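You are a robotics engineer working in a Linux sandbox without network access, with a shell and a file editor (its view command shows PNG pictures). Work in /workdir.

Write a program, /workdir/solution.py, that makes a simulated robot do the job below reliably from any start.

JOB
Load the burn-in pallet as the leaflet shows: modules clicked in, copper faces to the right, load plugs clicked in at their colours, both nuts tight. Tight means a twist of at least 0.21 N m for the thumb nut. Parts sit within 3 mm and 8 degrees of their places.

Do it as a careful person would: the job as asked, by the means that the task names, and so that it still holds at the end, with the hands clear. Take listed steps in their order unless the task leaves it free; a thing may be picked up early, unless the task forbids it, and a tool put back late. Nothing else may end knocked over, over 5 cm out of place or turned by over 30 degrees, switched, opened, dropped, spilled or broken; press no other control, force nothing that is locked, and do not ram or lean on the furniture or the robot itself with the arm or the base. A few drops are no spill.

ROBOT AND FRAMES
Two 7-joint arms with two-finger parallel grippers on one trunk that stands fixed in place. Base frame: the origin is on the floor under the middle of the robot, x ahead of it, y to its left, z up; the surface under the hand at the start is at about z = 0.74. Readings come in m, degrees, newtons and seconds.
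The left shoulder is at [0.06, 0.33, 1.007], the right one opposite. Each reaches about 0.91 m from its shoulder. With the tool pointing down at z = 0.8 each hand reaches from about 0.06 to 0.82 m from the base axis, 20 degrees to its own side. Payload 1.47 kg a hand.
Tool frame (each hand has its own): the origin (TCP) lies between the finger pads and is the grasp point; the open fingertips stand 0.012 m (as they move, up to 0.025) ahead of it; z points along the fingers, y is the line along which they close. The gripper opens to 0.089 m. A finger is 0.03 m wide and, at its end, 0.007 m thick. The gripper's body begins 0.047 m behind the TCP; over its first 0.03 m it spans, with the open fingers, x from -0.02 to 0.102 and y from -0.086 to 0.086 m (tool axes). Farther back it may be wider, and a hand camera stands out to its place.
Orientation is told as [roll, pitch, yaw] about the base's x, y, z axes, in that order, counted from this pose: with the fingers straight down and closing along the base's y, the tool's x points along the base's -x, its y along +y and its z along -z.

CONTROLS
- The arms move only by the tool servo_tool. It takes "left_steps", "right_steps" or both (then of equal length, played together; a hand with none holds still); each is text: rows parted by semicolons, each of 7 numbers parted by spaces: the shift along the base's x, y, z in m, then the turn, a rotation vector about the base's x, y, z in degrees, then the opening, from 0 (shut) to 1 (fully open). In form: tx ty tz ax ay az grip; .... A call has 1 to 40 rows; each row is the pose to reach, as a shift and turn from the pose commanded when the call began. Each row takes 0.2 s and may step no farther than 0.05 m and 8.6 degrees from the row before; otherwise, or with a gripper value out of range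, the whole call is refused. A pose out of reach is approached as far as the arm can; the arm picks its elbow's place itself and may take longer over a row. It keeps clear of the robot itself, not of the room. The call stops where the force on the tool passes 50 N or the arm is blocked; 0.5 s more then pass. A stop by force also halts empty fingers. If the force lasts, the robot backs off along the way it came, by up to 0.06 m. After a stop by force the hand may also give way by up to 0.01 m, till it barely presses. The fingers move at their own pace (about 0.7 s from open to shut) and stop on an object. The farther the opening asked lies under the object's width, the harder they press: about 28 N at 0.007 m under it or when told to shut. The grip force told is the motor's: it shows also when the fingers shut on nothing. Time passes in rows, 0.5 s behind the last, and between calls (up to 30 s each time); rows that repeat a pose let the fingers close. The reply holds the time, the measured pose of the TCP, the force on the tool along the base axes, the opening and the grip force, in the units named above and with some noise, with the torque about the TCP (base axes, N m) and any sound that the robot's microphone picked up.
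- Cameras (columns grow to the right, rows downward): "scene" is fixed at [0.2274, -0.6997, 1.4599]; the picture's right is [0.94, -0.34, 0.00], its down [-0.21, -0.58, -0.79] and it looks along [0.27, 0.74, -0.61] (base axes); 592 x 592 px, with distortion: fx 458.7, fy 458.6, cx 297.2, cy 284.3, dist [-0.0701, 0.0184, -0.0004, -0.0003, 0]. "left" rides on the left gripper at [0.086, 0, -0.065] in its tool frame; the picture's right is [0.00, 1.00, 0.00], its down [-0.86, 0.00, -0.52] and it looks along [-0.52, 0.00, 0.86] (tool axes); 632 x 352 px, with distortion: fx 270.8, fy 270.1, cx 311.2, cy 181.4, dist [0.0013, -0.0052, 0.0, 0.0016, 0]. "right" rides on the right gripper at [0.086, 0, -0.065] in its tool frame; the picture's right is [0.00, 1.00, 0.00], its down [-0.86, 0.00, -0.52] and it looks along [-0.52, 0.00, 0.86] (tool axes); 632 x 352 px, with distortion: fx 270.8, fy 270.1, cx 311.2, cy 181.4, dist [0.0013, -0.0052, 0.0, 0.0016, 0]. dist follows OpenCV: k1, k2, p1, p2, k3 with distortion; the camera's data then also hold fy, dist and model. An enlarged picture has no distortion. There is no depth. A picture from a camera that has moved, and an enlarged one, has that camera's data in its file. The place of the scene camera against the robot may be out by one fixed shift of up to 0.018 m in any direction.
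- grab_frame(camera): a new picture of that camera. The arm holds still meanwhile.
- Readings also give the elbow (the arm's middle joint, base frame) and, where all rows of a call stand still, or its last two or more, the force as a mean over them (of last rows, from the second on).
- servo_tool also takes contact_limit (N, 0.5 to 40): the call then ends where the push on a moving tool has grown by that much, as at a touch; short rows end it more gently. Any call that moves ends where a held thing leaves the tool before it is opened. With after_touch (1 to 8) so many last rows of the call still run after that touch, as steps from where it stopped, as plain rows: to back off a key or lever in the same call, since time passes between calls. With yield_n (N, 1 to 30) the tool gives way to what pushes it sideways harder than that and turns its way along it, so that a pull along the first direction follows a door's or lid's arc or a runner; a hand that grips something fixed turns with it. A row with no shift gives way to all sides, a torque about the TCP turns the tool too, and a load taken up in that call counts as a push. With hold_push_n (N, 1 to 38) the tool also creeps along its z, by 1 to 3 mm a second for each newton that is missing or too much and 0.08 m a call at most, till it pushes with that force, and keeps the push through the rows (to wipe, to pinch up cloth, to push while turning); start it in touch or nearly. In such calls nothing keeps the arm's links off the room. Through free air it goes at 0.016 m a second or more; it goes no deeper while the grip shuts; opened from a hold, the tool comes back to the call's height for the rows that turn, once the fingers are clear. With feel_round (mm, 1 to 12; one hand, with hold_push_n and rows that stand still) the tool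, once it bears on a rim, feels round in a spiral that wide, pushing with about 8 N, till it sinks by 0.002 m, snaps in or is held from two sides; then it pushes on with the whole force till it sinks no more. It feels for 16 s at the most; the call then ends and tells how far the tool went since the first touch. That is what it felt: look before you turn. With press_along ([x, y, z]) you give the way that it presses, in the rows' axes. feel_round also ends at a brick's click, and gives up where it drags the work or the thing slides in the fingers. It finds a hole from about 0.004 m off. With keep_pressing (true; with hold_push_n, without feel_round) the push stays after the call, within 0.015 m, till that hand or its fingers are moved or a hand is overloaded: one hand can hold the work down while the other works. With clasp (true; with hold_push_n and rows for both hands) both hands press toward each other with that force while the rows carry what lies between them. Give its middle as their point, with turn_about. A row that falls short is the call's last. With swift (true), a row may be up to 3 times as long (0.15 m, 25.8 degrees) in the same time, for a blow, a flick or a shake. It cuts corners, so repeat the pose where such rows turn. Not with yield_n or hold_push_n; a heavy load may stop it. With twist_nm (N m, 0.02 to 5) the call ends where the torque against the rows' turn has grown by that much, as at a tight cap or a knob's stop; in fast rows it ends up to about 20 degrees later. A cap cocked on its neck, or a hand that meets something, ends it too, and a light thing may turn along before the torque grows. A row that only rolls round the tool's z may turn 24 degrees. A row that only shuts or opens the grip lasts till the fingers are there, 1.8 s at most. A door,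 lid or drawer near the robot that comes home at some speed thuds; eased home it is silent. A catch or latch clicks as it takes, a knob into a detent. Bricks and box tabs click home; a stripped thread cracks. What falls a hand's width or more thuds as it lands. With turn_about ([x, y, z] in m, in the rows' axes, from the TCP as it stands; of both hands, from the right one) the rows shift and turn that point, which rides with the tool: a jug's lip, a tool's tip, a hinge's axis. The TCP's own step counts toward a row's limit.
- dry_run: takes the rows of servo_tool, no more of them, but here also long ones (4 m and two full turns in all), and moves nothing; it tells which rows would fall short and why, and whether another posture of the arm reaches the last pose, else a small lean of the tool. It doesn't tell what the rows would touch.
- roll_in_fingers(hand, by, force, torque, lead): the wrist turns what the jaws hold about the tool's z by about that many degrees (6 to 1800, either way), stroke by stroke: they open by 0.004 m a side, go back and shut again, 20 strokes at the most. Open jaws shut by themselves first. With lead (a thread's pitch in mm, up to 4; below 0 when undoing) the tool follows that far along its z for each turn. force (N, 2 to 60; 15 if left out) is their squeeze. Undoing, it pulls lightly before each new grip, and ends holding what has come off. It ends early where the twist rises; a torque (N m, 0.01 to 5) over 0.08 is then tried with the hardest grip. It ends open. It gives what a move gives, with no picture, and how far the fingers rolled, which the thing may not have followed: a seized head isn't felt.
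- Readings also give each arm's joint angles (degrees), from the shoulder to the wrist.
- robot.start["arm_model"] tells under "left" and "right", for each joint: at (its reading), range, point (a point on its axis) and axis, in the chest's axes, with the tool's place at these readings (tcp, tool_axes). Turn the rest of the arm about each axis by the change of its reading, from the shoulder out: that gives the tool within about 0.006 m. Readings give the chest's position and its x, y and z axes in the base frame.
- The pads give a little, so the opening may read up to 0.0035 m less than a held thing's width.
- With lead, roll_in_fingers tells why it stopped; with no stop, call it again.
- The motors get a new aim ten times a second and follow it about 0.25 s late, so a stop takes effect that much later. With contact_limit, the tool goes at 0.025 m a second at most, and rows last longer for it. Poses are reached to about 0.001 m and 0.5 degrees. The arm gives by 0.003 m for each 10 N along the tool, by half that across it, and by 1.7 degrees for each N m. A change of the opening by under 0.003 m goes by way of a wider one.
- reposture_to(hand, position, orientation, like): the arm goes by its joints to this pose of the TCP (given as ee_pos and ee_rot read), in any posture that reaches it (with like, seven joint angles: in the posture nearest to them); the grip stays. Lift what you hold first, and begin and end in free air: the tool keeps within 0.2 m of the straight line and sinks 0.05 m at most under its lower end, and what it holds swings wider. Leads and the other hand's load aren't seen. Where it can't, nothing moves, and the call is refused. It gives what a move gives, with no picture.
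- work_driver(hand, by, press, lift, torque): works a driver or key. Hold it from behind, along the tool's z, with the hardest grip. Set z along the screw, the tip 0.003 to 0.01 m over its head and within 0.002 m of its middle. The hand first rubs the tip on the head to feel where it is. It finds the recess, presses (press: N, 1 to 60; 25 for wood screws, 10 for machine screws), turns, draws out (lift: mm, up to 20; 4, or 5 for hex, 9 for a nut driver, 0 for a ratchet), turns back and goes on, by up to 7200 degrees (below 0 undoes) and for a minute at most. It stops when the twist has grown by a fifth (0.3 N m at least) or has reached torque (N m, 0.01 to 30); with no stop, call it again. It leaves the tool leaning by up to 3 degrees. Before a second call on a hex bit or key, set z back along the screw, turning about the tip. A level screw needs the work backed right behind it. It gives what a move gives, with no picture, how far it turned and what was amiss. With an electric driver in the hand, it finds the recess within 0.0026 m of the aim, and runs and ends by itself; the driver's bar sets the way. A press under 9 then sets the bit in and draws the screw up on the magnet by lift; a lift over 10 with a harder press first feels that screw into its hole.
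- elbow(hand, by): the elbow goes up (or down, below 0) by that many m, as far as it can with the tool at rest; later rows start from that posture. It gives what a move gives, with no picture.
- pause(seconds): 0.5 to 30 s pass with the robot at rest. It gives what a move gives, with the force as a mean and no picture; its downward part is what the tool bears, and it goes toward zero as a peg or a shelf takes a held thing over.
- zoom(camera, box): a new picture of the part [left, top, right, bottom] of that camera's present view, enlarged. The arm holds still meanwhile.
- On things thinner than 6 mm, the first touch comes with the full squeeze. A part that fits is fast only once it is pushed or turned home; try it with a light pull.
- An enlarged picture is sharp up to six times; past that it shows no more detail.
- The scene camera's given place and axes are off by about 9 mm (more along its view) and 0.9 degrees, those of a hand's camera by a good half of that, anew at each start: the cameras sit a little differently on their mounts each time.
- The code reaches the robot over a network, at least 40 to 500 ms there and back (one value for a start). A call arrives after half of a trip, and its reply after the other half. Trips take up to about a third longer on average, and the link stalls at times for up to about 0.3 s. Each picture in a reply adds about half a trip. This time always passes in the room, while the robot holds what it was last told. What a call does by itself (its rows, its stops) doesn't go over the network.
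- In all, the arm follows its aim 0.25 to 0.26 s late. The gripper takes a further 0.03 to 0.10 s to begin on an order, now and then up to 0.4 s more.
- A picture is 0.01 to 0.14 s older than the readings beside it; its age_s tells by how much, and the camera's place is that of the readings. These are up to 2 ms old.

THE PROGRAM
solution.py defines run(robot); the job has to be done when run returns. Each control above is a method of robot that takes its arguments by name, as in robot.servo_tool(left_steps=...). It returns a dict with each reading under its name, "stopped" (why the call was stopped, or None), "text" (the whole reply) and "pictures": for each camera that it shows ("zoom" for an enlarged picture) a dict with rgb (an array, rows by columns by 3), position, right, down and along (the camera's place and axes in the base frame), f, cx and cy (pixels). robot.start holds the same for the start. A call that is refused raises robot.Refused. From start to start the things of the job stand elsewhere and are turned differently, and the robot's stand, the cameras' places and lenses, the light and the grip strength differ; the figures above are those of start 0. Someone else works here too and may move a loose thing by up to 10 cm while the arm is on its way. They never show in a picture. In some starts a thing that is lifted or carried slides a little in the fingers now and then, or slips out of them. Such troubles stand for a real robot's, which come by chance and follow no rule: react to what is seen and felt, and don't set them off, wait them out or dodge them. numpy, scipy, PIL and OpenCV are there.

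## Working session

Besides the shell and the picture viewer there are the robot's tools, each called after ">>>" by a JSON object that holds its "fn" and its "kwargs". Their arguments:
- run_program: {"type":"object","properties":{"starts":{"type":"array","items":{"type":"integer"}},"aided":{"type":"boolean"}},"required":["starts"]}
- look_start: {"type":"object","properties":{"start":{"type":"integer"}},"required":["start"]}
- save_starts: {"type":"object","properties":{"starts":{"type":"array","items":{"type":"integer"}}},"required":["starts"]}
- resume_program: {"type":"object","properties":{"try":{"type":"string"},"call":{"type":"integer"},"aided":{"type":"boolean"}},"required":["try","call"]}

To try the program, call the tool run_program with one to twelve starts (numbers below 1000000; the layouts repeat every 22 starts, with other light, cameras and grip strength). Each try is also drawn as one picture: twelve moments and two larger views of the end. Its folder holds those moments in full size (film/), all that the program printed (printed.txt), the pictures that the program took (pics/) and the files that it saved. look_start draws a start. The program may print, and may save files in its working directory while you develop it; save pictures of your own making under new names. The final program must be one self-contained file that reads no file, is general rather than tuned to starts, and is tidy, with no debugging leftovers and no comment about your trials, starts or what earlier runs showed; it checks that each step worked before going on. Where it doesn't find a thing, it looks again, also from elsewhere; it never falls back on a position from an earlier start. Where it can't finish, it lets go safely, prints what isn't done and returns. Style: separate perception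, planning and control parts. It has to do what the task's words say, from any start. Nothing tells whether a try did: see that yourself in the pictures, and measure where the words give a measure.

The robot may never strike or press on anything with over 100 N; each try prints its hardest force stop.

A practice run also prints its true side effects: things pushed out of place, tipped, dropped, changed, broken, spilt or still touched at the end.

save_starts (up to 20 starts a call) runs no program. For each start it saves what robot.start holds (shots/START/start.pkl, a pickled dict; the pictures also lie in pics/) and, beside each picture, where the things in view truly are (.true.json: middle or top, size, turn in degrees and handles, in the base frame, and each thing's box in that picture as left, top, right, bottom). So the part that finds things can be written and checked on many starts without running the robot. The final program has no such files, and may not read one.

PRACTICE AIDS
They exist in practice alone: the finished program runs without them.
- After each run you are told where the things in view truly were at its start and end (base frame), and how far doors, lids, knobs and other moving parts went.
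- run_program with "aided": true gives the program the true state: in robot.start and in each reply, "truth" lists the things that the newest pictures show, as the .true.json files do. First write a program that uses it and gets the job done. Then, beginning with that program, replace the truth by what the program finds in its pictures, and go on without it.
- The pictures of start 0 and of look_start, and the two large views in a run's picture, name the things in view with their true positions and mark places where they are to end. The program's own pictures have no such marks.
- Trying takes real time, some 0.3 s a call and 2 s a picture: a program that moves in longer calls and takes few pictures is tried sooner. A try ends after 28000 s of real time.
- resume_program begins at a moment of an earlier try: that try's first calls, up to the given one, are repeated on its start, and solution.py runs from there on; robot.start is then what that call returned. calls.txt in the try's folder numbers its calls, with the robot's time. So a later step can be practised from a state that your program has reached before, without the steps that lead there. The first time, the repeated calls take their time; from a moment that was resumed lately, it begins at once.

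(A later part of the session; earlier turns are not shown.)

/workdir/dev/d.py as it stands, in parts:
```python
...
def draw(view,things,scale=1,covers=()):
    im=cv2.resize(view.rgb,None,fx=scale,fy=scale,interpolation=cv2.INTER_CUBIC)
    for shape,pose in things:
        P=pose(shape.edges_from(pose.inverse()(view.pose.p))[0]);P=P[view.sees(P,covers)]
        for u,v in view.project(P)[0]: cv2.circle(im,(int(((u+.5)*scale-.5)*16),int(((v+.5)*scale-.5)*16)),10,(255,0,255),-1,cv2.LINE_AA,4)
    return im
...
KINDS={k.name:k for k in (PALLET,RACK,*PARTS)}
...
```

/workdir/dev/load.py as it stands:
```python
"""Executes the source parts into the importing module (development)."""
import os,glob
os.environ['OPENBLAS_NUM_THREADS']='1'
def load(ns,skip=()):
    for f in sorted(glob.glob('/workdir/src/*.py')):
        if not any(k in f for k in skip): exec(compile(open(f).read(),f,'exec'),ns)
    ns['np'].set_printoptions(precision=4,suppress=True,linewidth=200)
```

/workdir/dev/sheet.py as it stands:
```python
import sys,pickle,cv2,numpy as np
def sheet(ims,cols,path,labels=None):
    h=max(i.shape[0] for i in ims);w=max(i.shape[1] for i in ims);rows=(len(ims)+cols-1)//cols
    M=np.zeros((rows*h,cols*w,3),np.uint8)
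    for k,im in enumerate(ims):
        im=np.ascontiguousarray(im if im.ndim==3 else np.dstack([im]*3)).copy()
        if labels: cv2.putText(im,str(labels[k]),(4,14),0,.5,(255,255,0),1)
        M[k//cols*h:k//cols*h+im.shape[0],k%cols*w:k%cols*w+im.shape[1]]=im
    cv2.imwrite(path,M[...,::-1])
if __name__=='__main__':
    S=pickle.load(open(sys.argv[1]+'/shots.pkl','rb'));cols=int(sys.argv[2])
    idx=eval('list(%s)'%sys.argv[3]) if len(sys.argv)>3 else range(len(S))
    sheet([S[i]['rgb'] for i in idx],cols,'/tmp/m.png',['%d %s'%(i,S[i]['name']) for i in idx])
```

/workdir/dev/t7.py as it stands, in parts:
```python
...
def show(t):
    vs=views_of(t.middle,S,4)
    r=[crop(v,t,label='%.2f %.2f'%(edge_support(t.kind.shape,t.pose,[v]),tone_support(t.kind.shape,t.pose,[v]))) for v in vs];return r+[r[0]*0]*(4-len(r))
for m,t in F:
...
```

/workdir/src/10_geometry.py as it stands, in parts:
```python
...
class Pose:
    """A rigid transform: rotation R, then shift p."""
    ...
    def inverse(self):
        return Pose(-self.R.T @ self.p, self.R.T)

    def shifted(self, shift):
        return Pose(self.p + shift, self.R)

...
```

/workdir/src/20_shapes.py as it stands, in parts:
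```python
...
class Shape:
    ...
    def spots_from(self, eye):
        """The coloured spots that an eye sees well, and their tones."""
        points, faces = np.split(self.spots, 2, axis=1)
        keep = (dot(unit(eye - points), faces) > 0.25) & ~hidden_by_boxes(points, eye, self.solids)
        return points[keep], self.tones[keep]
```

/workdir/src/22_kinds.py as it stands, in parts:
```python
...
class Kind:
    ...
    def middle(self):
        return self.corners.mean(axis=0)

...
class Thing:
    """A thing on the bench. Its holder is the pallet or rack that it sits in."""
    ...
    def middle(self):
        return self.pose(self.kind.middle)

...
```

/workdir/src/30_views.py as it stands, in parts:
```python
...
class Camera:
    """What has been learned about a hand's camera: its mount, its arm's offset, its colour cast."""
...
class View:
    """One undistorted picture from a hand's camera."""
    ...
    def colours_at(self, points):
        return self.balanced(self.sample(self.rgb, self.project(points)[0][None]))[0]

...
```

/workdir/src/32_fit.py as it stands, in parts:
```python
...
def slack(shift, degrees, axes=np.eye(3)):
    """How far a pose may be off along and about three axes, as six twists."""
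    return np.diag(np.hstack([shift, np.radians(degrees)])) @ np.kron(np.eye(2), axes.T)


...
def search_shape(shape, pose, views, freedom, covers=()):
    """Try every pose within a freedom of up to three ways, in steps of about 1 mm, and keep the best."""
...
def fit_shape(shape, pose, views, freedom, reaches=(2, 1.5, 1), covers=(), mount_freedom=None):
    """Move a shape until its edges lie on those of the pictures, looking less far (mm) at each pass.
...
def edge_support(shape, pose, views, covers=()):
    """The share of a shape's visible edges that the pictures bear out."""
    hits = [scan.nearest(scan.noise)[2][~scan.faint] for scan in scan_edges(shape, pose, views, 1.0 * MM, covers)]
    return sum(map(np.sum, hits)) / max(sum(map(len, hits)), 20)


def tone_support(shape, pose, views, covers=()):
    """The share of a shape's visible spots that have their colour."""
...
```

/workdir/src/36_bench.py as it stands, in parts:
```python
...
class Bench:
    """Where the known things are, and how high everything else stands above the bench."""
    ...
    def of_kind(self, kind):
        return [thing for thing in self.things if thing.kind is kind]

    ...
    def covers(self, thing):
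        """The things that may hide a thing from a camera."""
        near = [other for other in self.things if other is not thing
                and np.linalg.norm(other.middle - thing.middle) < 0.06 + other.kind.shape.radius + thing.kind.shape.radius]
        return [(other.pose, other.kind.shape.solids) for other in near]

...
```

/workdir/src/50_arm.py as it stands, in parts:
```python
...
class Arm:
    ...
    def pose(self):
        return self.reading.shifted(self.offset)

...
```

```bash
cd /workdir; cut -c1-230 runs/016_start0/log.txt | sed -n '50,230p'
```

```text
  #45 84s servo l n15  [598.1  85.1 925.7] [-0.1, 5.0, 79.2] F [-1.1 -0.8  0.3] w0.0 q [-20  37  56  90 -27  67 -60] 
  #46 zoom l
  = calibrate [P(603.8 121.6 739.2 y-91.0 t0.0) 0.813] mount d[-1.9 -6.4  7. ] r[-0.4 -0.   0.3] cpu2.1
  = search missing ['sleeve'] found rack:0.94*  bar:0.92*  nut:0.87* sink:0.86* sink:0.81* sink:0.79* dule:0.78*  nut:0.77* dule:0.76* sink:0.74* dule:0.74* plug:0.73* dule:0.73* plug:0.71* sink:0.71* dule:0.71* eeve:0.63* plug:0.
== ADVANCE power module call 46 t 84 real 171 cpu 41
  = plan_next 104 cpu3.4
> run power module@P(650.1 356.9 739.8 y-94.7 t0.0) Carry(fit left w20 c2.4 Stop(P(643.8 357.4 781.9 y175.3 t30.0) o36 L0) Stop(P(620.8 17.7 799.9 y179.0 t30.0) o36 L0)) 104
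> take_hold power module@P(650.1 356.9 739.8 y-94.7 t0.0) Carry(fit left w20 c2.4 Stop(P(643.8 357.4 781.9 y175.3 t30.0) o36 L0) Stop(P(620.8 17.7 799.9 y179.0 t30.0) o36 L0))
  #47 119s servo l n19  [643.4 358.4 890.6] [-0.2, 30.0, 175.3] F [-0.8  0.7  0.1] w36.0 q [-38  16  34 126 -16  10   2] 
  #48 122s servo l n13 contact=3.0 [644.1 357.1 834.4] [-0.2, 30.0, 175.2] F [ 0.3 -0.1 -0.1] w36.0 q [-27  22  21 127 -24   2   9] 
  #49 zoom l
  = confirm power module True views 1 match 0.76 d[ 3.2 -0.8  0. ] r[0.  0.  0.1] truth-est [-3.3  0.9  0.2] yaw -95.0 tilt 0 cpu0.1
  #50 126s servo l n14 contact=3.0 [646.5 356.7 781. ] [-0.2, 30.0, 175.2] F [-0.2  0.2 -0.4] w36.0 q [-17  30  10 125 -27  -4  12] 
  #51 127s servo l n2  [646.9 356.8 782.1] [-0.2, 30.0, 175.2] F [-0.2  0.1  0.2] w19.9 q  
  #52 zoom l
  = squared_by_pads actual d[ 0.3 -0.   1. ] r[-0.1  0.  -0.2] kept d[0.3 0.  1. ] r[0. 0. 0.] cpu0.0
  = pose_in_fingers d[-1.3  0.  -5.8] r[-0.  -1.5  0. ] sup 0.56 cpu0.0
  #53 129s servo l n5  [647.5 356.1 805.9] [-0.2, 30.0, 175.2] F [-0.4 -0.6 -0.6] w19.9 q  
> fit Stop(P(620.8 17.7 799.9 y179.0 t30.0) o36 L0) 104
  #54 133s servo l n12  [620.6  17.4 899.6] [0.1, 30.1, 179.0] F [ 0.2  0.1 -1.8] w19.9 q  
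  #55 136s servo l n12 contact=3.0 [621.1  18.5 847. ] [0.0, 30.0, 179.0] F [-0.1 -0.8 -1. ] w19.9 q  
  #56 zoom l
  = pose_in_fingers d[-0.1 -0.  -0.5] r[-0.  -0.8  0. ] sup 0.57 cpu0.0
  = follow_pallet True d[-0.2 -0.1  0. ] r[0. 0. 0.] sup 0.90 n 461
  #57 138s servo l n5  [624.4  17.  899.7] [0.0, 32.3, 179.0] F [-0.2  0.1 -0.8] w19.9 q  
  #58 141s servo l n11 contact=3.0 [624.1  18.  849.6] [-0.1, 32.3, 179.0] F [-0.5 -0.3 -1.1] w19.9 q  
  #59 zoom l
  = pose_in_fingers d[ 0.  -0.  -0.2] r[ 0.  -0.3  0. ] sup 0.56 cpu0.0
  = follow_pallet True d[ 0.  -0.2  0. ] r[0. 0. 0.] sup 0.88 n 459
  #60 144s servo l n20 contact=3.0 [623.7  17.6 812.8] [-0.1, 32.2, 179.1] F [-1.1  0.1 -1.8] w19.9 q [ 16  33  15 106 -65  24  83] ["stopped in row 12 (left hand): the force on the tool changed by as much as was asked; the comman
  #61 148s servo l n3 hold_pu=20 feel_ro=4 [623.9  17.6 799.3] [-0.1, 32.2, 179.0] F [-2.4  1.4  7.7] w19.9 q  ['the left tool went since the first touch: [0.001, 0.0002, -0.0103]', 'heard: snap', 'stopped in row 3 (left hand): it
  = insert True off [ 0.  -0.2  3.9] clicks 1 cpu0.0
  #62 149s servo l n2  [623.9  17.6 799.4] [-0.2, 32.2, 179.0] F [-0.1 -0.   0.1] w30.5 q  
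  #63 152s servo l n11  [624.3  16.7 871.3] [-0.2, 32.2, 179.0] F [-0.3  0.4  0.6] w30.5 q  
  #64 zoom l
  = shows power module True views 1 match 0.76 d[ 0.7 -0.5  0. ] r[0. 0. 0.] truth-est [0.1 0.1 0.2] yaw -91.0 tilt 0 cpu0.0
== ADVANCE power module call 64 t 152 real 272 cpu 46
  = plan_next 52 cpu1.7
> run power module@P(657.1 455.6 739.8 y-101.0 t0.0) Carry(fit left w20 c0.3 Stop(P(657.1 455.6 780.3 y169.0 t0.0) o36 L0) Stop(P(628.0 69.4 798.3 y179.1 t0.0) o36 L0)) 52
> take_hold power module@P(657.1 455.6 739.8 y-101.0 t0.0) Carry(fit left w20 c0.3 Stop(P(657.1 455.6 780.3 y169.0 t0.0) o36 L0) Stop(P(628.0 69.4 798.3 y179.1 t0.0) o36 L0))
  #65 158s servo l n13  [658.  457.  887.8] [0.0, 0.1, 168.8] F [-0.4  0.   0.7] w36.4 q [-33  34  27  86 -17  63 -13] 
  #66 161s servo l n14 contact=3.0 [657.5 456.1 824.6] [0.0, 0.1, 168.8] F [ 0.3 -0.2  0.3] w36.4 q [-33  39  27  90 -20  55 -10] 
  #67 zoom l
  = confirm power module True views 1 match 0.42 d[-0.1 -0.6  0. ] r[ 0.   0.  -0.1] truth-est [-0.   0.   0.2] yaw -101.0 tilt 0 cpu0.1
  #68 164s servo l n12 contact=3.0 [657.7 454.7 779.7] [0.0, 0.1, 168.7] F [ 0.  -0.1  0.6] w36.4 q  
  #69 166s servo l n2  [657.7 454.8 780. ] [0.0, 0.2, 168.8] F [ 0.  -0.   0.2] w20.2 q  
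  #70 zoom l
  = squared_by_pads actual d[-0.9 -0.   0.2] r[ 0.  -0.1 -0.1] kept d[-0.9  0.   0.2] r[ 0.  -0.1  0. ] cpu0.0
  = pose_in_fingers d[-5.3  0.   3. ] r[ 0.  -2.2 -0. ] sup 0.48 cpu0.6
  #71 168s servo l n4  [656.8 455.  799.5] [0.0, 0.1, 168.8] F [ 0.7  0.1 -0.6] w20.2 q  
> fit Stop(P(628.0 69.4 798.3 y179.1 t0.0) o36 L0) 52
  #72 171s servo l n14  [629.1  68.5 898.9] [0.0, -0.1, 178.9] F [ 0.7 -0.9 -1.2] w20.2 q [  1  38  32  80 -21  67  35] 
  #73 175s servo l n15 contact=3.0 [628.1  69.1 832.3] [-0.1, -0.1, 179.0] F [ 0.2  0.  -0.6] w20.2 q [  2  42  30  85 -23  59  37] 
  #74 zoom l
  = pose_in_fingers d[ 7.7 -0.  14.1] r[-0.  39.1 -0. ] sup 0.50 cpu0.6
  = follow_pallet True d[0.6 0.2 0. ] r[0. 0. 0.] sup 0.81 n 706
!! MISHAP the power module cannot be put down as it is held [631.5  68.9 801.5]
> free_hand 
> set_down Stop(P(433.7 -57.6 787.3 y-60.0 t39.0) o30 L0)
  #75 183s servo l n25  [433.2 -56.8 935.7] [0.2, -39.1, -60.0] F [ 0.1 -0.7 -2.1] w20.2 q [  7   0  41 136  53   8 118] 
  #76 188s servo l n25 contact=3.0 [434.1 -57.9 819.4] [-0.3, -39.3, -59.8] F [ 0.1 -0.9 -2.2] w20.2 q [-12  41  70 133  61 -28  89] 
  #77 zoom l
  = pose_in_fingers d[-6.5 -0.  -9.6] r[  0.  -34.1  -0. ] sup 0.52 cpu0.2
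  #78 192s servo l n10  [441.3 -69.6 920.4] [-0.3, -5.2, -59.8] F [ 0.3 -1.1 -1.8] w20.2 q  
  #79 197s servo l n23 contact=3.0 [440.5 -70.4 813.8] [-0.3, -5.3, -59.8] F [ 0.  -0.1 -1.2] w20.2 q [ 27  25  20 113 -11  37 173] 
  #80 zoom l
  = pose_in_fingers d[ 3.6 -0.   6.1] r[-0.  25.2 -0. ] sup 0.48 cpu0.6
  #81 201s servo l n9  [436.2 -60.7 925.9] [-0.2, -29.8, -60.0] F [-0.6 -0.2 -0.5] w20.2 q  
  #82 206s servo l n24 contact=3.0 [436.2 -60.9 815.8] [0.1, -30.2, -60.1] F [ 1.1 -0.3 -0.4] w20.2 q [ 20  19  27 135  23  -2 140] 
  #83 zoom l
  = pose_in_fingers d[-3.8  0.  -5.8] r[  0.  -25.2  -0. ] sup 0.48 cpu0.4
  #84 209s servo l n9  [441.3 -69.7 918.3] [-0.2, -5.0, -59.8] F [-1.  -0.4 -0.7] w20.2 q  
  #85 214s servo l n22 contact=3.0 [440.9 -70.1 814.6] [-0.2, -5.1, -59.8] F [ 0.6 -1.2 -1.2] w20.2 q [ 28  25  19 113 -10  38 173] 
  #86 zoom l
  = pose_in_fingers d[ 5.5 -0.  12.3] r[-0.  34.5 -0. ] sup 0.49 cpu0.5
  #87 218s servo l n10  [432.6 -54.9 936.9] [-0.2, -39.6, -59.8] F [-0.4  0.1 -0.9] w20.2 q  
  #88 224s servo l n25 contact=3.0 [433.  -54.5 821.2] [-0.2, -39.6, -59.9] F [ 0.2 -0.2  0. ] w20.2 q [ 30  19  20 124 123   1  44] 
  #89 zoom l
  = pose_in_fingers d[ -5.7  -0.  -12.2] r[ -0.  -37.8   0. ] sup 0.52 cpu0.2
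!! MISHAP the power module cannot be put down as it is held [440.6 -68.2 802.9]
> set_down Stop(P(436.0 -71.1 785.2 y-90.0 t2.3) o36 L0)
  #90 228s servo l n14  [436.6 -70.6 922.3] [-0.1, -1.5, -90.0] F [-1.1  1.2 -1.4] w20.2 q [ 23  18  25 103  -7  59 141] 
  #91 233s servo l n23 contact=3.0 [436.3 -70.9 814.4] [-0.1, -1.5, -90.0] F [ 0.7  0.1 -1.4] w20.2 q [ 26  27  22 109 -12  44 145] 
  #92 zoom l
  = pose_in_fingers d[ 3.6 -0.   8.5] r[-0.  30.8 -0. ] sup 0.49 cpu0.3
!! MISHAP the power module cannot be put down as it is held [436.1 -70.8 784. ]
> set_down Stop(P(428.2 -58.5 787.2 y-60.0 t32.6) o36 L0)
  #93 237s servo l n13  [428.7 -57.9 931.1] [-0.1, -32.6, -59.8] F [ 0.1  0.3 -0.8] w20.2 q [ 21   0  25 135  29  13 140] 
  #94 243s servo l n24 contact=3.0 [427.9 -58.4 816.9] [-0.1, -32.6, -59.8] F [ 0.3 -0.9 -1. ] w20.2 q [ 15  20  36 136  41  -7 124] 
  #95 zoom l
  = pose_in_fingers d[-3.7 -0.  -8.6] r[ -0.  -27.7   0. ] sup 0.50 cpu0.1
  #96 246s servo l n9  [435.  -70.1 919.2] [0.0, -4.6, -59.8] F [ 0.1  0.7 -0.2] w20.2 q  
  #97 251s servo l n22 contact=3.0 [435.2 -69.6 814.9] [0.0, -4.6, -59.9] F [ 0.1  0.2 -1.2] w20.2 q [ 28  24  18 113 -10  38 173] 
  #98 zoom l
  = pose_in_fingers d[ 5.4  0.  12.1] r[ 0.  34.3  0. ] sup 0.49 cpu0.3
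  #99 254s servo l n10  [426.1 -54.8 935.6] [0.0, -39.0, -59.9] F [ 0.5 -0.4 -1.3] w20.2 q  
  #100 260s servo l n25 contact=3.0 [427.  -55.1 818.1] [-0.1, -39.1, -59.9] F [-0.3  0.3 -0.9] w20.2 q [ 34  18  16 124 123   2  45] 
  #101 zoom l
  = pose_in_fingers d[ -5.6   0.  -12. ] r[ -0.  -34.2   0. ] sup 0.54 cpu0.1
  #102 263s servo l n10  [435.2 -69.7 920.9] [-0.1, -4.9, -60.0] F [ 0.4 -0.9 -1. ] w20.2 q  
  #103 269s servo l n23 contact=3.0 [434.4 -69.5 814.2] [-0.1, -5.0, -60.0] F [ 0.1  0.6 -1. ] w20.2 q [ 27  24  19 114 -11  38 174] 
  #104 zoom l
  = pose_in_fingers d[-0.6 -0.   0.8] r[0.  0.2 0. ] sup 0.49 cpu0.3
  #105 272s servo l n11 contact=3.0 [434.2 -68.9 784.2] [-0.1, -4.9, -60.0] F [0.3 0.  0.2] w20.2 q  ["stopped in row 11 (left hand): the force on the tool changed by as much as was asked; the commanded pose now lies on the row's 
  #106 273s servo l n2  [434.2 -68.8 784.1] [-0.1, -4.9, -60.0] F [ 0.1 -0.1  0.3] w36.1 q  
  #107 276s servo l n7  [435.  -69.3 826.3] [-0.1, -5.0, -60.0] F [ 0.3 -0.1 -0.3] w36.1 q  
> refresh [631.5  68.9 801.5]
> look_round [631.5  68.9 801.5]
  #108 281s servo l n26  [595.2  86.1 920. ] [0.2, 30.9, 155.4] F [-0.5 -1.2  0.1] w0.0 q [  2  10  21 125 -11  13   8] 
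  #109 zoom l
  #110 284s servo l n7  [534.8 113.1 888.8] [0.0, 57.0, 155.6] F [-0.5  0.6  0.4] w0.0 q  
  #111 285s servo l n2 contact=3.0 [534.6 113.4 885.8] [0.0, 57.0, 155.7] F [ 0.8 -0.2  0.1] w0.0 q  
  #112 zoom l
  #113 291s servo l n22  [622.7  50.6 924. ] [0.1, 10.0, 65.4] F [ 0.  -0.5  0.5] w0.0 q [-16  51  64  76 -36  76 -70] 
  #114 zoom l
  = follow_pallet True d[-0.2 -0.1  0. ] r[0. 0. 0.] sup 0.80 n 2743
  = confirm locking bar True views 3 match 0.86 d[-0.1  0.2  0. ] r[ 0.   0.  -0.1] truth-est [ 0.6 -0.1  0.2] yaw -90.0 tilt 0 cpu0.1
  = search missing ['sleeve'] found  cpu0.3
== ADVANCE power module call 114 t 291 real 560 cpu 58
  = plan_next 52 cpu0.7
> run power module@P(465.3 542.0 739.8 y-68.6 t0.0) Carry(fit left w20 c0.3 Stop(P(465.3 542.0 780.3 y-158.6 t0.0) o36 L0) Stop(P(628.4 69.5 798.3 y179.1 t0.0) o36 L0)) 52
> take_hold power module@P(465.3 542.0 739.8 y-68.6 t0.0) Carry(fit left w20 c0.3 Stop(P(465.3 542.0 780.3 y-158.6 t0.0) o36 L0) Stop(P(628.4 69.5 798.3 y179.1 t0.0) o36 L0))
  #115 298s servo l n22  [464.9 542.3 886.8] [0.1, 0.0, -158.9] F [-0.5 -0.2 -0.6] w35.8 q [-79   5  52 126  -5  49  -2] 
  #116 301s servo l n14 contact=3.0 [465.4 541.7 824.5] [0.1, 0.1, -158.5] F [ 0.6  0.  -0.5] w35.8 q [-76  15  49 129 -18  41   7] 
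  #117 zoom l
  = confirm power module True views 1 match 0.44 d[-0.1 -0.6  0. ] r[ 0.   0.  -0.2] truth-est [0.8 0.6 0.2] yaw -68.0 tilt 0 cpu0.0
  #118 305s servo l n12 contact=3.0 [465.5 541.3 780.5] [0.1, 0.0, -159.0] F [-0.2  0.2 -0.1] w35.8 q  
  #119 306s servo l n2  [465.3 541.2 779.4] [0.2, 0.0, -158.9] F [-0.1  0.1  0. ] w20.2 q  
  #120 zoom l
  = squared_by_pads actual d[-0.2 -0.1 -0.4] r[ 0.1  0.  -0.2] kept d[-0.2  0.  -0.4] r[0. 0. 0.] cpu0.0
  = pose_in_fingers d[-3.1  0.   7.1] r[-0.  -0.9  0. ] sup 0.49 cpu0.3
  #121 308s servo l n4  [465.1 541.5 799.8] [0.1, 0.0, -159.0] F [-0.1  0.1 -0.5] w20.2 q  
> fit Stop(P(628.4 69.5 798.3 y179.1 t0.0) o36 L0) 52
  #122 312s servo l n16  [629.   68.8 898.6] [0.1, -0.1, 179.3] F [-0.1  0.  -0.6] w20.2 q [ -9  45  51  79 -35  72  43] 
  #123 316s servo l n15 contact=3.0 [628.3  69.4 831.6] [0.0, -0.1, 179.4] F [-0.3  0.1 -0.9] w20.2 q [ -9  48  47  83 -38  64  44] 
  #124 zoom l
  = pose_in_fingers d[-0.3 -0.   0.3] r[-0.   3.8 -0. ] sup 0.50 cpu0.0
  = follow_pallet True d[0.2 0.1 0. ] r[0. 0. 0.] sup 0.83 n 692
  #125 318s servo l n5  [631.   69.3 903.3] [-0.1, -3.8, 179.3] F [-0.6 -0.8 -1. ] w20.2 q  
  #126 322s servo l n16 contact=3.0 [630.5  70.  832.5] [-0.1, -3.8, 179.3] F [ 0.   0.5 -1.1] w20.2 q [ -7  51  47  78 -35  69  42] 
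  #127 zoom l
  = pose_in_fingers d[-0.3 -0.   0.3] r[-0.  -0.1  0. ] sup 0.49 cpu0.4
  = follow_pallet True d[ 0.2 -0.   0. ] r[0. 0. 0.] sup 0.80 n 683
  #128 326s servo l n16 contact=3.0 [630.9  69.3 808.3] [-0.1, -3.8, 179.3] F [ 0.1 -0.5 -1.2] w20.2 q [ -7  54  47  78 -38  67  43] ["stopped in row 11 (left hand): the force on the tool changed by as much as was asked; the comma
  #129 330s servo l n3 hold_pu=20 feel_ro=4 [629.6  69.2 796.7] [-0.2, -2.3, 178.9] F [-2.4  1.7 10.2] w20.2 q  ['the left tool went since the first touch: [-0.0017, 0.0003, -0.0098]', 'heard: snap', 'stopped in row 3 (left hand):
  = insert True off [ 0.4 -1.7 -0.9] clicks 2 cpu0.0
  #130 331s servo l n2  [629.6  69.2 796.7] [-0.2, -2.3, 178.9] F [0.  0.1 0.3] w35.9 q  
  #131 333s servo l n8  [629.3  69.6 844. ] [-0.2, -2.3, 178.9] F [0.2 0.8 0.1] w35.9 q  
  #132 zoom l
  = shows power module True views 1 match 0.76 d[-0.3 -0.6  0. ] r[ 0.   0.  -0.5] truth-est [0.5 1.  0.2] yaw -91.0 tilt 0 cpu0.0
== ADVANCE power module call 132 t 333 real 644 cpu 60
> free_hand 
> park 
  #133 338s servo l n17  [ 298.8  550.3 1059.8] [-0.1, -0.1, -145.0] F [ 0.  -0.1 -0.5] w35.9 q [-69 -32  19 129  10  81 -18] 
  #134 339s repos l n1  [ 300.3  549.8 1059.6] [0.2, 0.1, -144.9] F [ 0.1 -0.7  0.4] w35.9 q [-43 -30   0 129   0  80  -8] 
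== END t 339 real 652 cpu 60
```

```bash
cd /workdir; cat > dev/r.py <<'E'
"""Offline access to a try's recorded calls (development)."""
from d import *
import glob,json,os
from PIL import Image
class Try:
    def __init__(s,name):
        s.dir=glob.glob('/workdir/runs/%s'%name)[0]; s.calls={}
        f=open(s.dir+'/replies.pkl','rb')
        try:
            while True: n,name,kw,r=pickle.load(f); s.calls[n]=(name,kw,r)
        except (EOFError,pickle.UnpicklingError): pass
        s.states=sorted(int(p.split('_')[-1][:-4]) for p in glob.glob(s.dir+'/state_*.pkl'))
    def state(s,n):
        k=max([k for k in s.states if k<=n] or s.states[:1]); return pickle.load(open(s.dir+'/state_%d.pkl'%k,'rb'))
    def bench(s,n):
        D=s.state(n);th=D['things'];B=Bench(Pose(*th[0][1:3]),D['sockets']);B.floor=D['floor']
        B.surface=np.unpackbits(D['surface'])[:B.surface.size].reshape(B.surface.shape)>0
        B.leaflets,B.clutter=np.float32(D['leaflets'])/500,np.float32(D['clutter'])/500
        things=[Thing(KINDS[name],Pose(p,R),c) for name,p,R,c,h in th[1:]];B.things+=things
        for t,e in zip(things,th[1:]): t.holder=B.of_kind(KINDS[e[4]])[0] if e[4] else None
        return B
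    def view(s,n):
        hand=s.calls[n][1]['camera'];d=s.state(n)['arms'][hand]
        pic=json.load(open(s.dir+'/pics/%03d_zoom.json'%n));pic['rgb']=np.array(Image.open(s.dir+'/pics/%03d_zoom.png'%n).convert('RGB'))
        k=max(k for k in s.calls if k<n and s.calls[k][0]!='zoom')
        return View(pic,Camera(Pose(*d['mount']),d['shift'],d['gains']),s.calls[k][2][hand+'_gripper_width'])
    def truth(s,n): return s.calls[n][2].get('truth')
def save(ims,cols=2,name='/tmp/m.png'):
    h=max(i.shape[0] for i in ims);w=max(i.shape[1] for i in ims);rows=-(-len(ims)//cols)
    out=np.zeros((h*rows,w*cols,3),np.uint8)
    for k,i in enumerate(ims): out[k//cols*h:k//cols*h+i.shape[0],k%cols*w:k%cols*w+i.shape[1]]=i
    Image.fromarray(out).save(name)
E
cd dev; cat > q1.py <<'E'
from r import *
T=Try('016_start0');B=T.bench(46)
near=lambda x,y:min(B.things,key=lambda t:np.linalg.norm(t.middle[:2]-(x,y)))
ims=[]
for n,t in ((49,near(.65,.357)),(52,near(.65,.357)),(67,near(.657,.455)),(70,near(.657,.455))):
    v=T.view(n);im=draw(v,[(t.kind.shape,t.pose)],2);ims.append(im[:,300:950])
save(ims,2)
E
python3 q1.py
```

```text
Traceback (most recent call last):
  File "/workdir/dev/q1.py", line 6, in <module>
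    v=T.view(n);im=draw(v,[(t.kind.shape,t.pose)],2);ims.append(im[:,300:950])
  File "/workdir/dev/r.py", line 24, in view
    pic=json.load(open(s.dir+'/pics/%03d_zoom.json'%n));pic['rgb']=np.array(Image.open(s.dir+'/pics/%03d_zoom.png'%n).convert('RGB'))
                  ~~~~^^^^^^^^^^^^^^^^^^^^^^^^^^^^^^^^
FileNotFoundError: [Errno 2] No such file or directory: '/workdir/runs/016_start0/pics/052_zoom.json'
```

View /tmp/m.png

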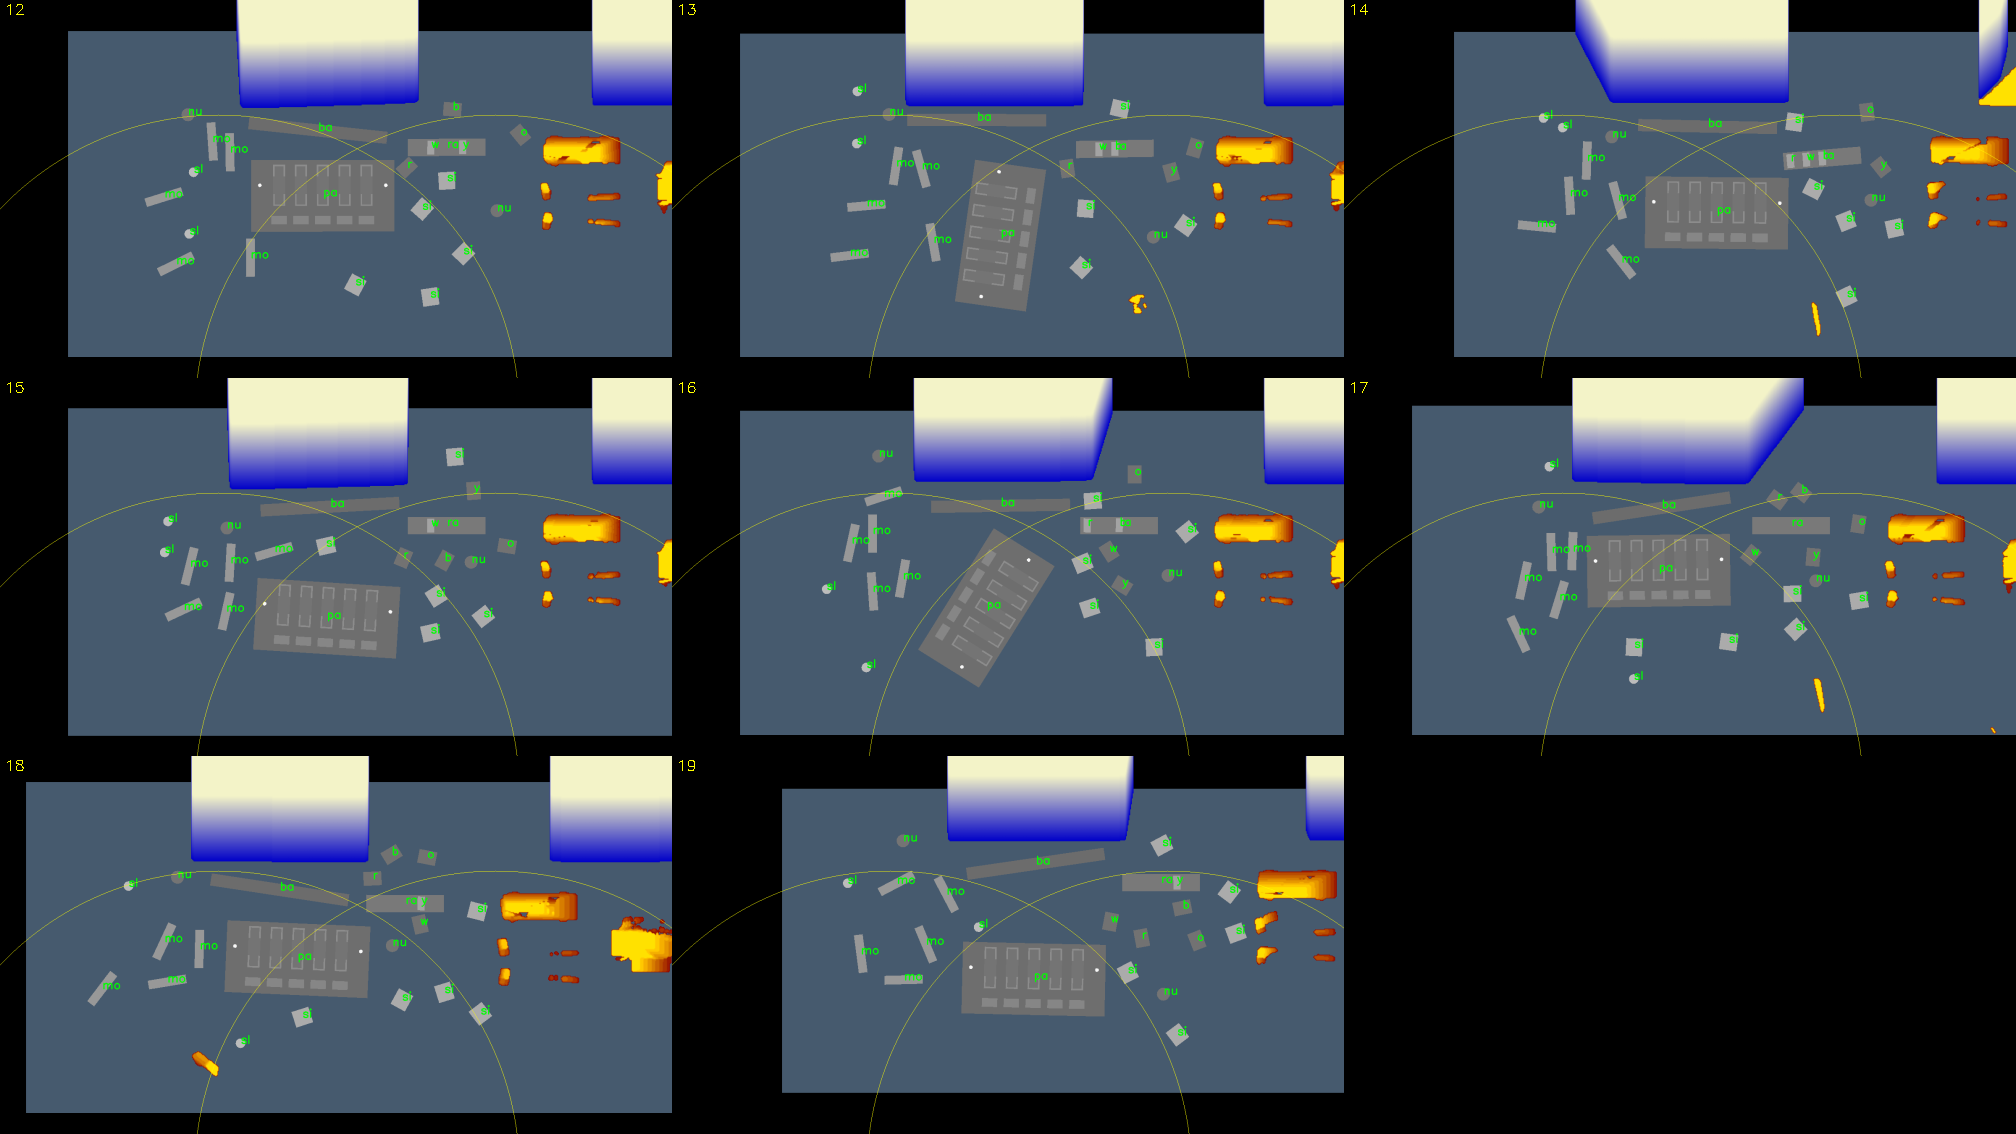

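```bash
cd /workdir; ls runs/016_start0/pics | tr '\n' ' '; sed -n '44,56p' runs/016_start0/calls.txt
```

```text
000_left.json 000_left.png 000_right.json 000_right.png 000_scene.json 000_scene.png 005_zoom.json 005_zoom.png 007_zoom.json 007_zoom.png 010_zoom.json 010_zoom.png 012_zoom.json 012_zoom.png 014_zoom.json 014_zoom.png 017_zoom.json 017_zoom.png 022_zoom.json 022_zoom.png 024_zoom.json 024_zoom.png 026_zoom.json 026_zoom.png 029_zoom.json 029_zoom.png 031_zoom.json 031_zoom.png 033_zoom.json 033_zoom.png 036_zoom.json 036_zoom.png 038_zoom.json 038_zoom.png 041_zoom.json 041_zoom.png 043_zoom.json 043_zoom.png 049_zoom.json 049_zoom.png 051_zoom.json 051_zoom.png 054_zoom.json 054_zoom.png 056_zoom.json 056_zoom.png 060_zoom.json 060_zoom.png 064_zoom.json 064_zoom.png 069_zoom.json 069_zoom.png 072_zoom.json 072_zoom.png 079_zoom.json 079_zoom.png 083_zoom.json 083_zoom.png 086_zoom.json 086_zoom.png 091_zoom.json 091_zoom.png 095_zoom.json 095_zoom.png 099_zoom.json 099_zoom.png 102_zoom.json 102_zoom.png 106_zoom.json 106_zoom.png 110_zoom.json 110_zoom.png 113_zoom.json 113_zoom.png 117_zoom.json 117_zoom.png 121_zoom.json 121_zoom.png 124_zoom.json 124_zoom.png 128_zoom.json 128_zoom.png 133_zoom.json 133_zoom.png 137_zoom.json 137_zoom.png 139_zoom.json 139_zoom.png 143_zoom.json 143_zoom.png 146_zoom.json 146_zoom.png 150_zoom.json 150_zoom.png 154_zoom.json 154_zoom.png 159_zoom.json 159_zoom.png 44 80.1 s zoom
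45 83.9 s servo_tool
46 84.0 s zoom
47 118.8 s servo_tool
48 122.1 s servo_tool
49 122.2 s zoom
50 125.9 s servo_tool
51 127.3 s servo_tool
52 127.5 s zoom
53 129.4 s servo_tool
54 132.6 s servo_tool
55 135.6 s servo_tool
56 135.8 s zoom
```

```bash
cd /workdir/dev; python3 - <<'E'
s=open('r.py').read()
s=s.replace("""        pic=json.load(open(s.dir+'/pics/%03d_zoom.json'%n));pic['rgb']=np.array(Image.open(s.dir+'/pics/%03d_zoom.png'%n).convert('RGB'))""",
"""        files=sorted(glob.glob(s.dir+'/pics/*_zoom.json'),key=lambda p:int(os.path.basename(p).split('_')[0]));zs=[k for k in s.calls if s.calls[k][0]=='zoom']
        p=files[zs.index(n)+len(files)-len(zs) if zs[0]>10 else zs.index(n)];pic=json.load(open(p));pic['rgb']=np.array(Image.open(p[:-4]+'png').convert('RGB'))""")
open('r.py','w').write(s)
E
python3 q1.py
```

```text
(no output)
```

View /tmp/m.png

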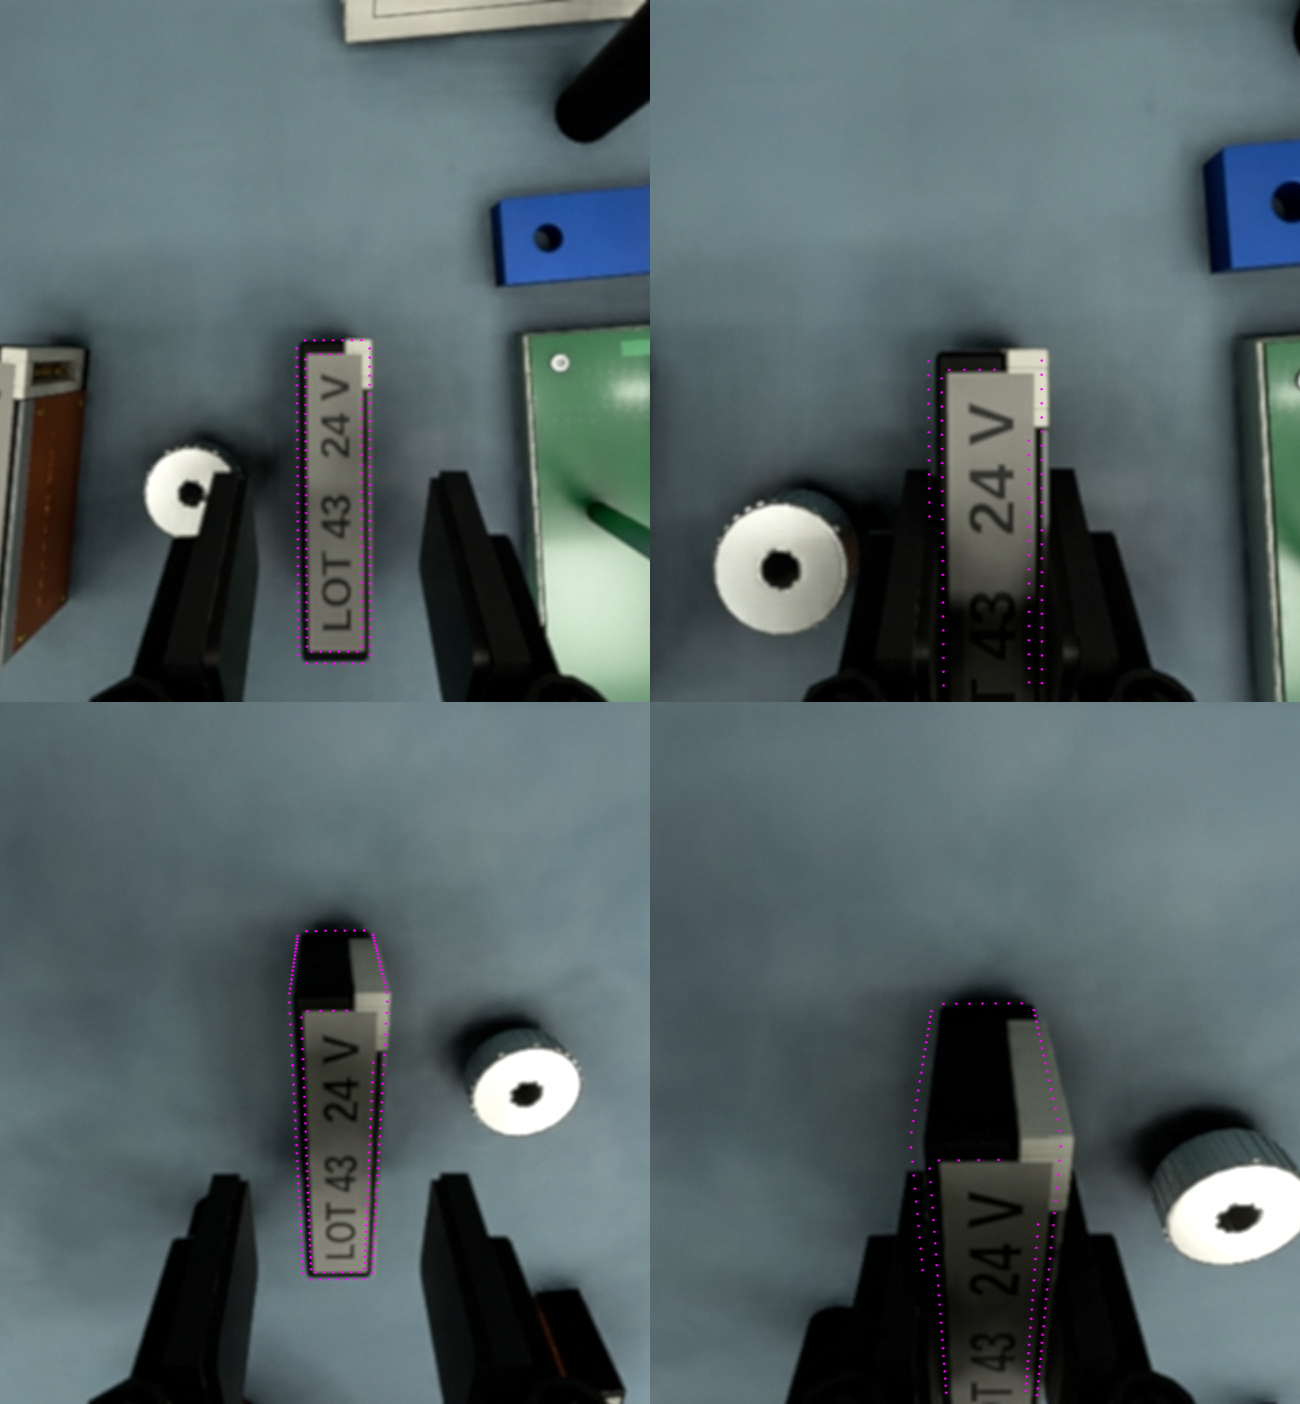

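```bash
cd /workdir/dev; cat > q2.py <<'E'
from r import *
T=Try('016_start0');B=T.bench(46)
near=lambda x,y:min(B.things,key=lambda t:np.linalg.norm(t.middle[:2]-(x,y)))
for n,t in ((49,near(.65,.357)),(67,near(.657,.455))):
    v=T.view(n);cov=B.covers(t);sh=t.kind.shape
    fr=slack((.008,.008,0),(0,0,8))
    p=search_shape(sh,t.pose,[v],fr,cov);print('search',(p.p-t.pose.p)*1e3,p.yaw-t.pose.yaw)
    for dx in np.arange(-2,5,.8):
        p=fit_shape(sh,t.pose.shifted(np.array([dx,-.7,0])*1e-3),[v],fr,covers=cov);print('%.1f'%dx,(p.p-t.pose.p)*1e3,'%.2f %.2f'%(edge_support(sh,p,[v],cov),tone_support(sh,p,[v],cov)))
    pts,tones=sh.spots_from(t.pose.inverse()(v.pose.p));print(tones,v.colours_at(t.pose(pts)))
E
python3 q2.py; cut -c1-200 ../runs/016_start3/log.txt | grep -A100 ADVANCE | grep "^  =\|^!!\|^> run"
```

```text
search [ 3.5556 -0.8889  0.    ] 0.0
-2.0 [ 0.0958 -0.5247  0.    ] 0.84 1.00
-1.2 [ 0.0965 -0.5242  0.    ] 0.84 1.00
-0.4 [ 0.097  -0.5244  0.    ] 0.84 1.00
0.4 [ 0.0969 -0.5246  0.    ] 0.84 1.00
1.2 [ 0.0982 -0.525   0.    ] 0.84 1.00
2.0 [ 3.1115 -0.7675  0.    ] 0.76 1.00
2.8 [ 3.1674 -0.7722  0.    ] 0.76 1.00
3.6 [ 3.1837 -0.7738  0.    ] 0.76 1.00
4.4 [ 3.1841 -0.7736  0.    ] 0.76 1.00
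['white' 'white' 'white' 'white' 'white' 'white'] [[86.7057  0.0163  0.9412]
 [54.5816  0.0159  0.9594]
 [86.4475  0.0165  1.0252]
 [50.0956  0.0111  0.9176]
 [76.2563  0.0268  0.8571]
 [94.1368  0.0304  0.8319]]
search [ 0.     -0.8889  0.    ] 0.0
-2.0 [-0.0561 -0.6408  0.    ] 0.76 0.56
-1.2 [-0.0568 -0.6404  0.    ] 0.76 0.56
-0.4 [-0.0569 -0.6405  0.    ] 0.76 0.56
0.4 [-0.0569 -0.6405  0.    ] 0.76 0.56
1.2 [-0.0544 -0.6409  0.    ] 0.76 0.56
2.0 [ 2.4733 -1.0947  0.    ] 0.65 0.56
2.8 [ 2.4817 -1.0939  0.    ] 0.65 0.56
3.6 [ 2.4873 -1.0949  0.    ] 0.65 0.56
4.4 [ 2.4775 -1.0953  0.    ] 0.65 0.56
['white' 'white' 'white' 'white' 'white' 'white' 'black' 'black'] [[ 58.8407   0.007    1.0985]
 [ 83.781    0.0557   0.5492]
 [ 66.4601   0.0675   0.5082]
 [ 59.7062   0.0055   1.1148]
 [ 74.3508   0.0304   0.5902]
 [ 67.0042   0.0623   0.4672]
 [189.1649   0.5449   0.0179]
 [131.5988   0.3382   0.0246]]
  = plan_next 104 cpu3.7
> run power module@P(668.8 374.7 739.7 y-91.8 t0.0) Carry(fit left w20 c2.4 Stop(P(662.4 374.9 781.8 y178.2 t30.0) o36 L0) Stop(P(612.8 20.1 799.8 y177.0 t30.0) o36 L0)) 104
  = confirm power module True views 1 match 0.46 d[-0.3 -0.1  0. ] r[0.  0.  0.2] truth-est [ 0.5 -0.6  0.3] yaw -92.0 tilt 0 cpu0.1
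  = squared_by_pads actual d[ 0.3 -0.5  0.3] r[ 0.3  0.1 -0. ] kept d[0.3 0.  0.3] r[0.  0.1 0. ] cpu0.0
  = pose_in_fingers d[-0.2  0.   0.1] r[ 0.  -0.4 -0. ] sup 0.64 cpu0.0
  = pose_in_fingers d[-0.5  0.   0. ] r[ 0.  -1.7 -0. ] sup 0.62 cpu0.0
  = follow_pallet True d[ 0.1 -0.1  0. ] r[ 0.  0. -0.] sup 0.93 n 513
  = insert True off [ 0.4 -0.6 -1.1] clicks 1 cpu0.1
  = shows power module True views 1 match 0.84 d[ 0.2 -0.1  0. ] r[ 0.   0.  -0.1] truth-est [ 0.5 -0.5  0.3] yaw -93.0 tilt 0 cpu0.0
  = plan_next 52 cpu1.4
> run power module@P(551.2 358.5 739.7 y-73.1 t0.0) Carry(fit left w20 c0.3 Stop(P(551.2 358.5 780.2 y-163.1 t0.0) o36 L0) Stop(P(622.0 71.6 798.2 y177.0 t0.0) o36 L0)) 52
  = confirm power module True views 1 match 0.43 d[-0.4 -0.8  0. ] r[ 0.   0.  -0.2] truth-est [0.3 0.3 0.3] yaw -73.0 tilt 0 cpu0.1
  = squared_by_pads actual d[-0.9 -0.3  0.9] r[ 0.1 -0.1  0.1] kept d[-0.9  0.   0.9] r[ 0.  -0.1  0. ] cpu0.0
  = pose_in_fingers d[-0.7  0.   0.4] r[-0.  -0.2 -0. ] sup 0.63 cpu0.1
  = pose_in_fingers d[-0.1 -0.   0. ] r[-0.  0.  0.] sup 0.65 cpu0.1
  = follow_pallet True d[-0.2 -0.2  0. ] r[ 0.  0. -0.] sup 0.89 n 704
  = insert True off [ 0.4 -0.  -0.3] clicks 2 cpu0.0
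  = shows power module True views 1 match 0.61 d[-0.2 -0.4  0. ] r[ 0.   0.  -0.2] truth-est [0.4 0.1 0.3] yaw -93.0 tilt 0 cpu0.0
  = plan_next 0 cpu1.0
> run power module@P(663.4 423.0 739.7 y87.9 t0.0) Carry(fit left w20 c0.6 Stop(P(663.4 423.0 780.2 y177.9 t0.0) o36 L0) Stop(P(624.6 123.3 798.2 y-3.1 t0.0) o36 L0)) 0
  = confirm power module True views 1 match 0.45 d[-0.4  0.5  0. ] r[0.  0.  0.2] truth-est [ 1.  -0.5  0.3] yaw 88.0 tilt 0 cpu0.1
  = squared_by_pads actual d[-0.2  0.8 -0. ] r[-0.1 -0.1 -0.2] kept d[-0.2  0.  -0. ] r[ 0.  -0.1  0. ] cpu0.0
  = pose_in_fingers d[-0.6  0.   0.5] r[ 0.  -0.3  0. ] sup 0.80 cpu0.1
  = pose_in_fingers d[ 0.2  0.  -0.1] r[-0.   0.3  0. ] sup 0.84 cpu0.0
  = follow_pallet True d[0.5 0.3 0. ] r[0.  0.  0.1] sup 0.87 n 603
  = insert True off [ 0.1  0.2 -0.3] clicks 3 cpu0.0
  = shows power module True views 1 match 0.62 d[-0.  -0.2  0. ] r[0.  0.  0.6] truth-est [-0.1  0.6  0.3] yaw -92.0 tilt 0 cpu0.0
```

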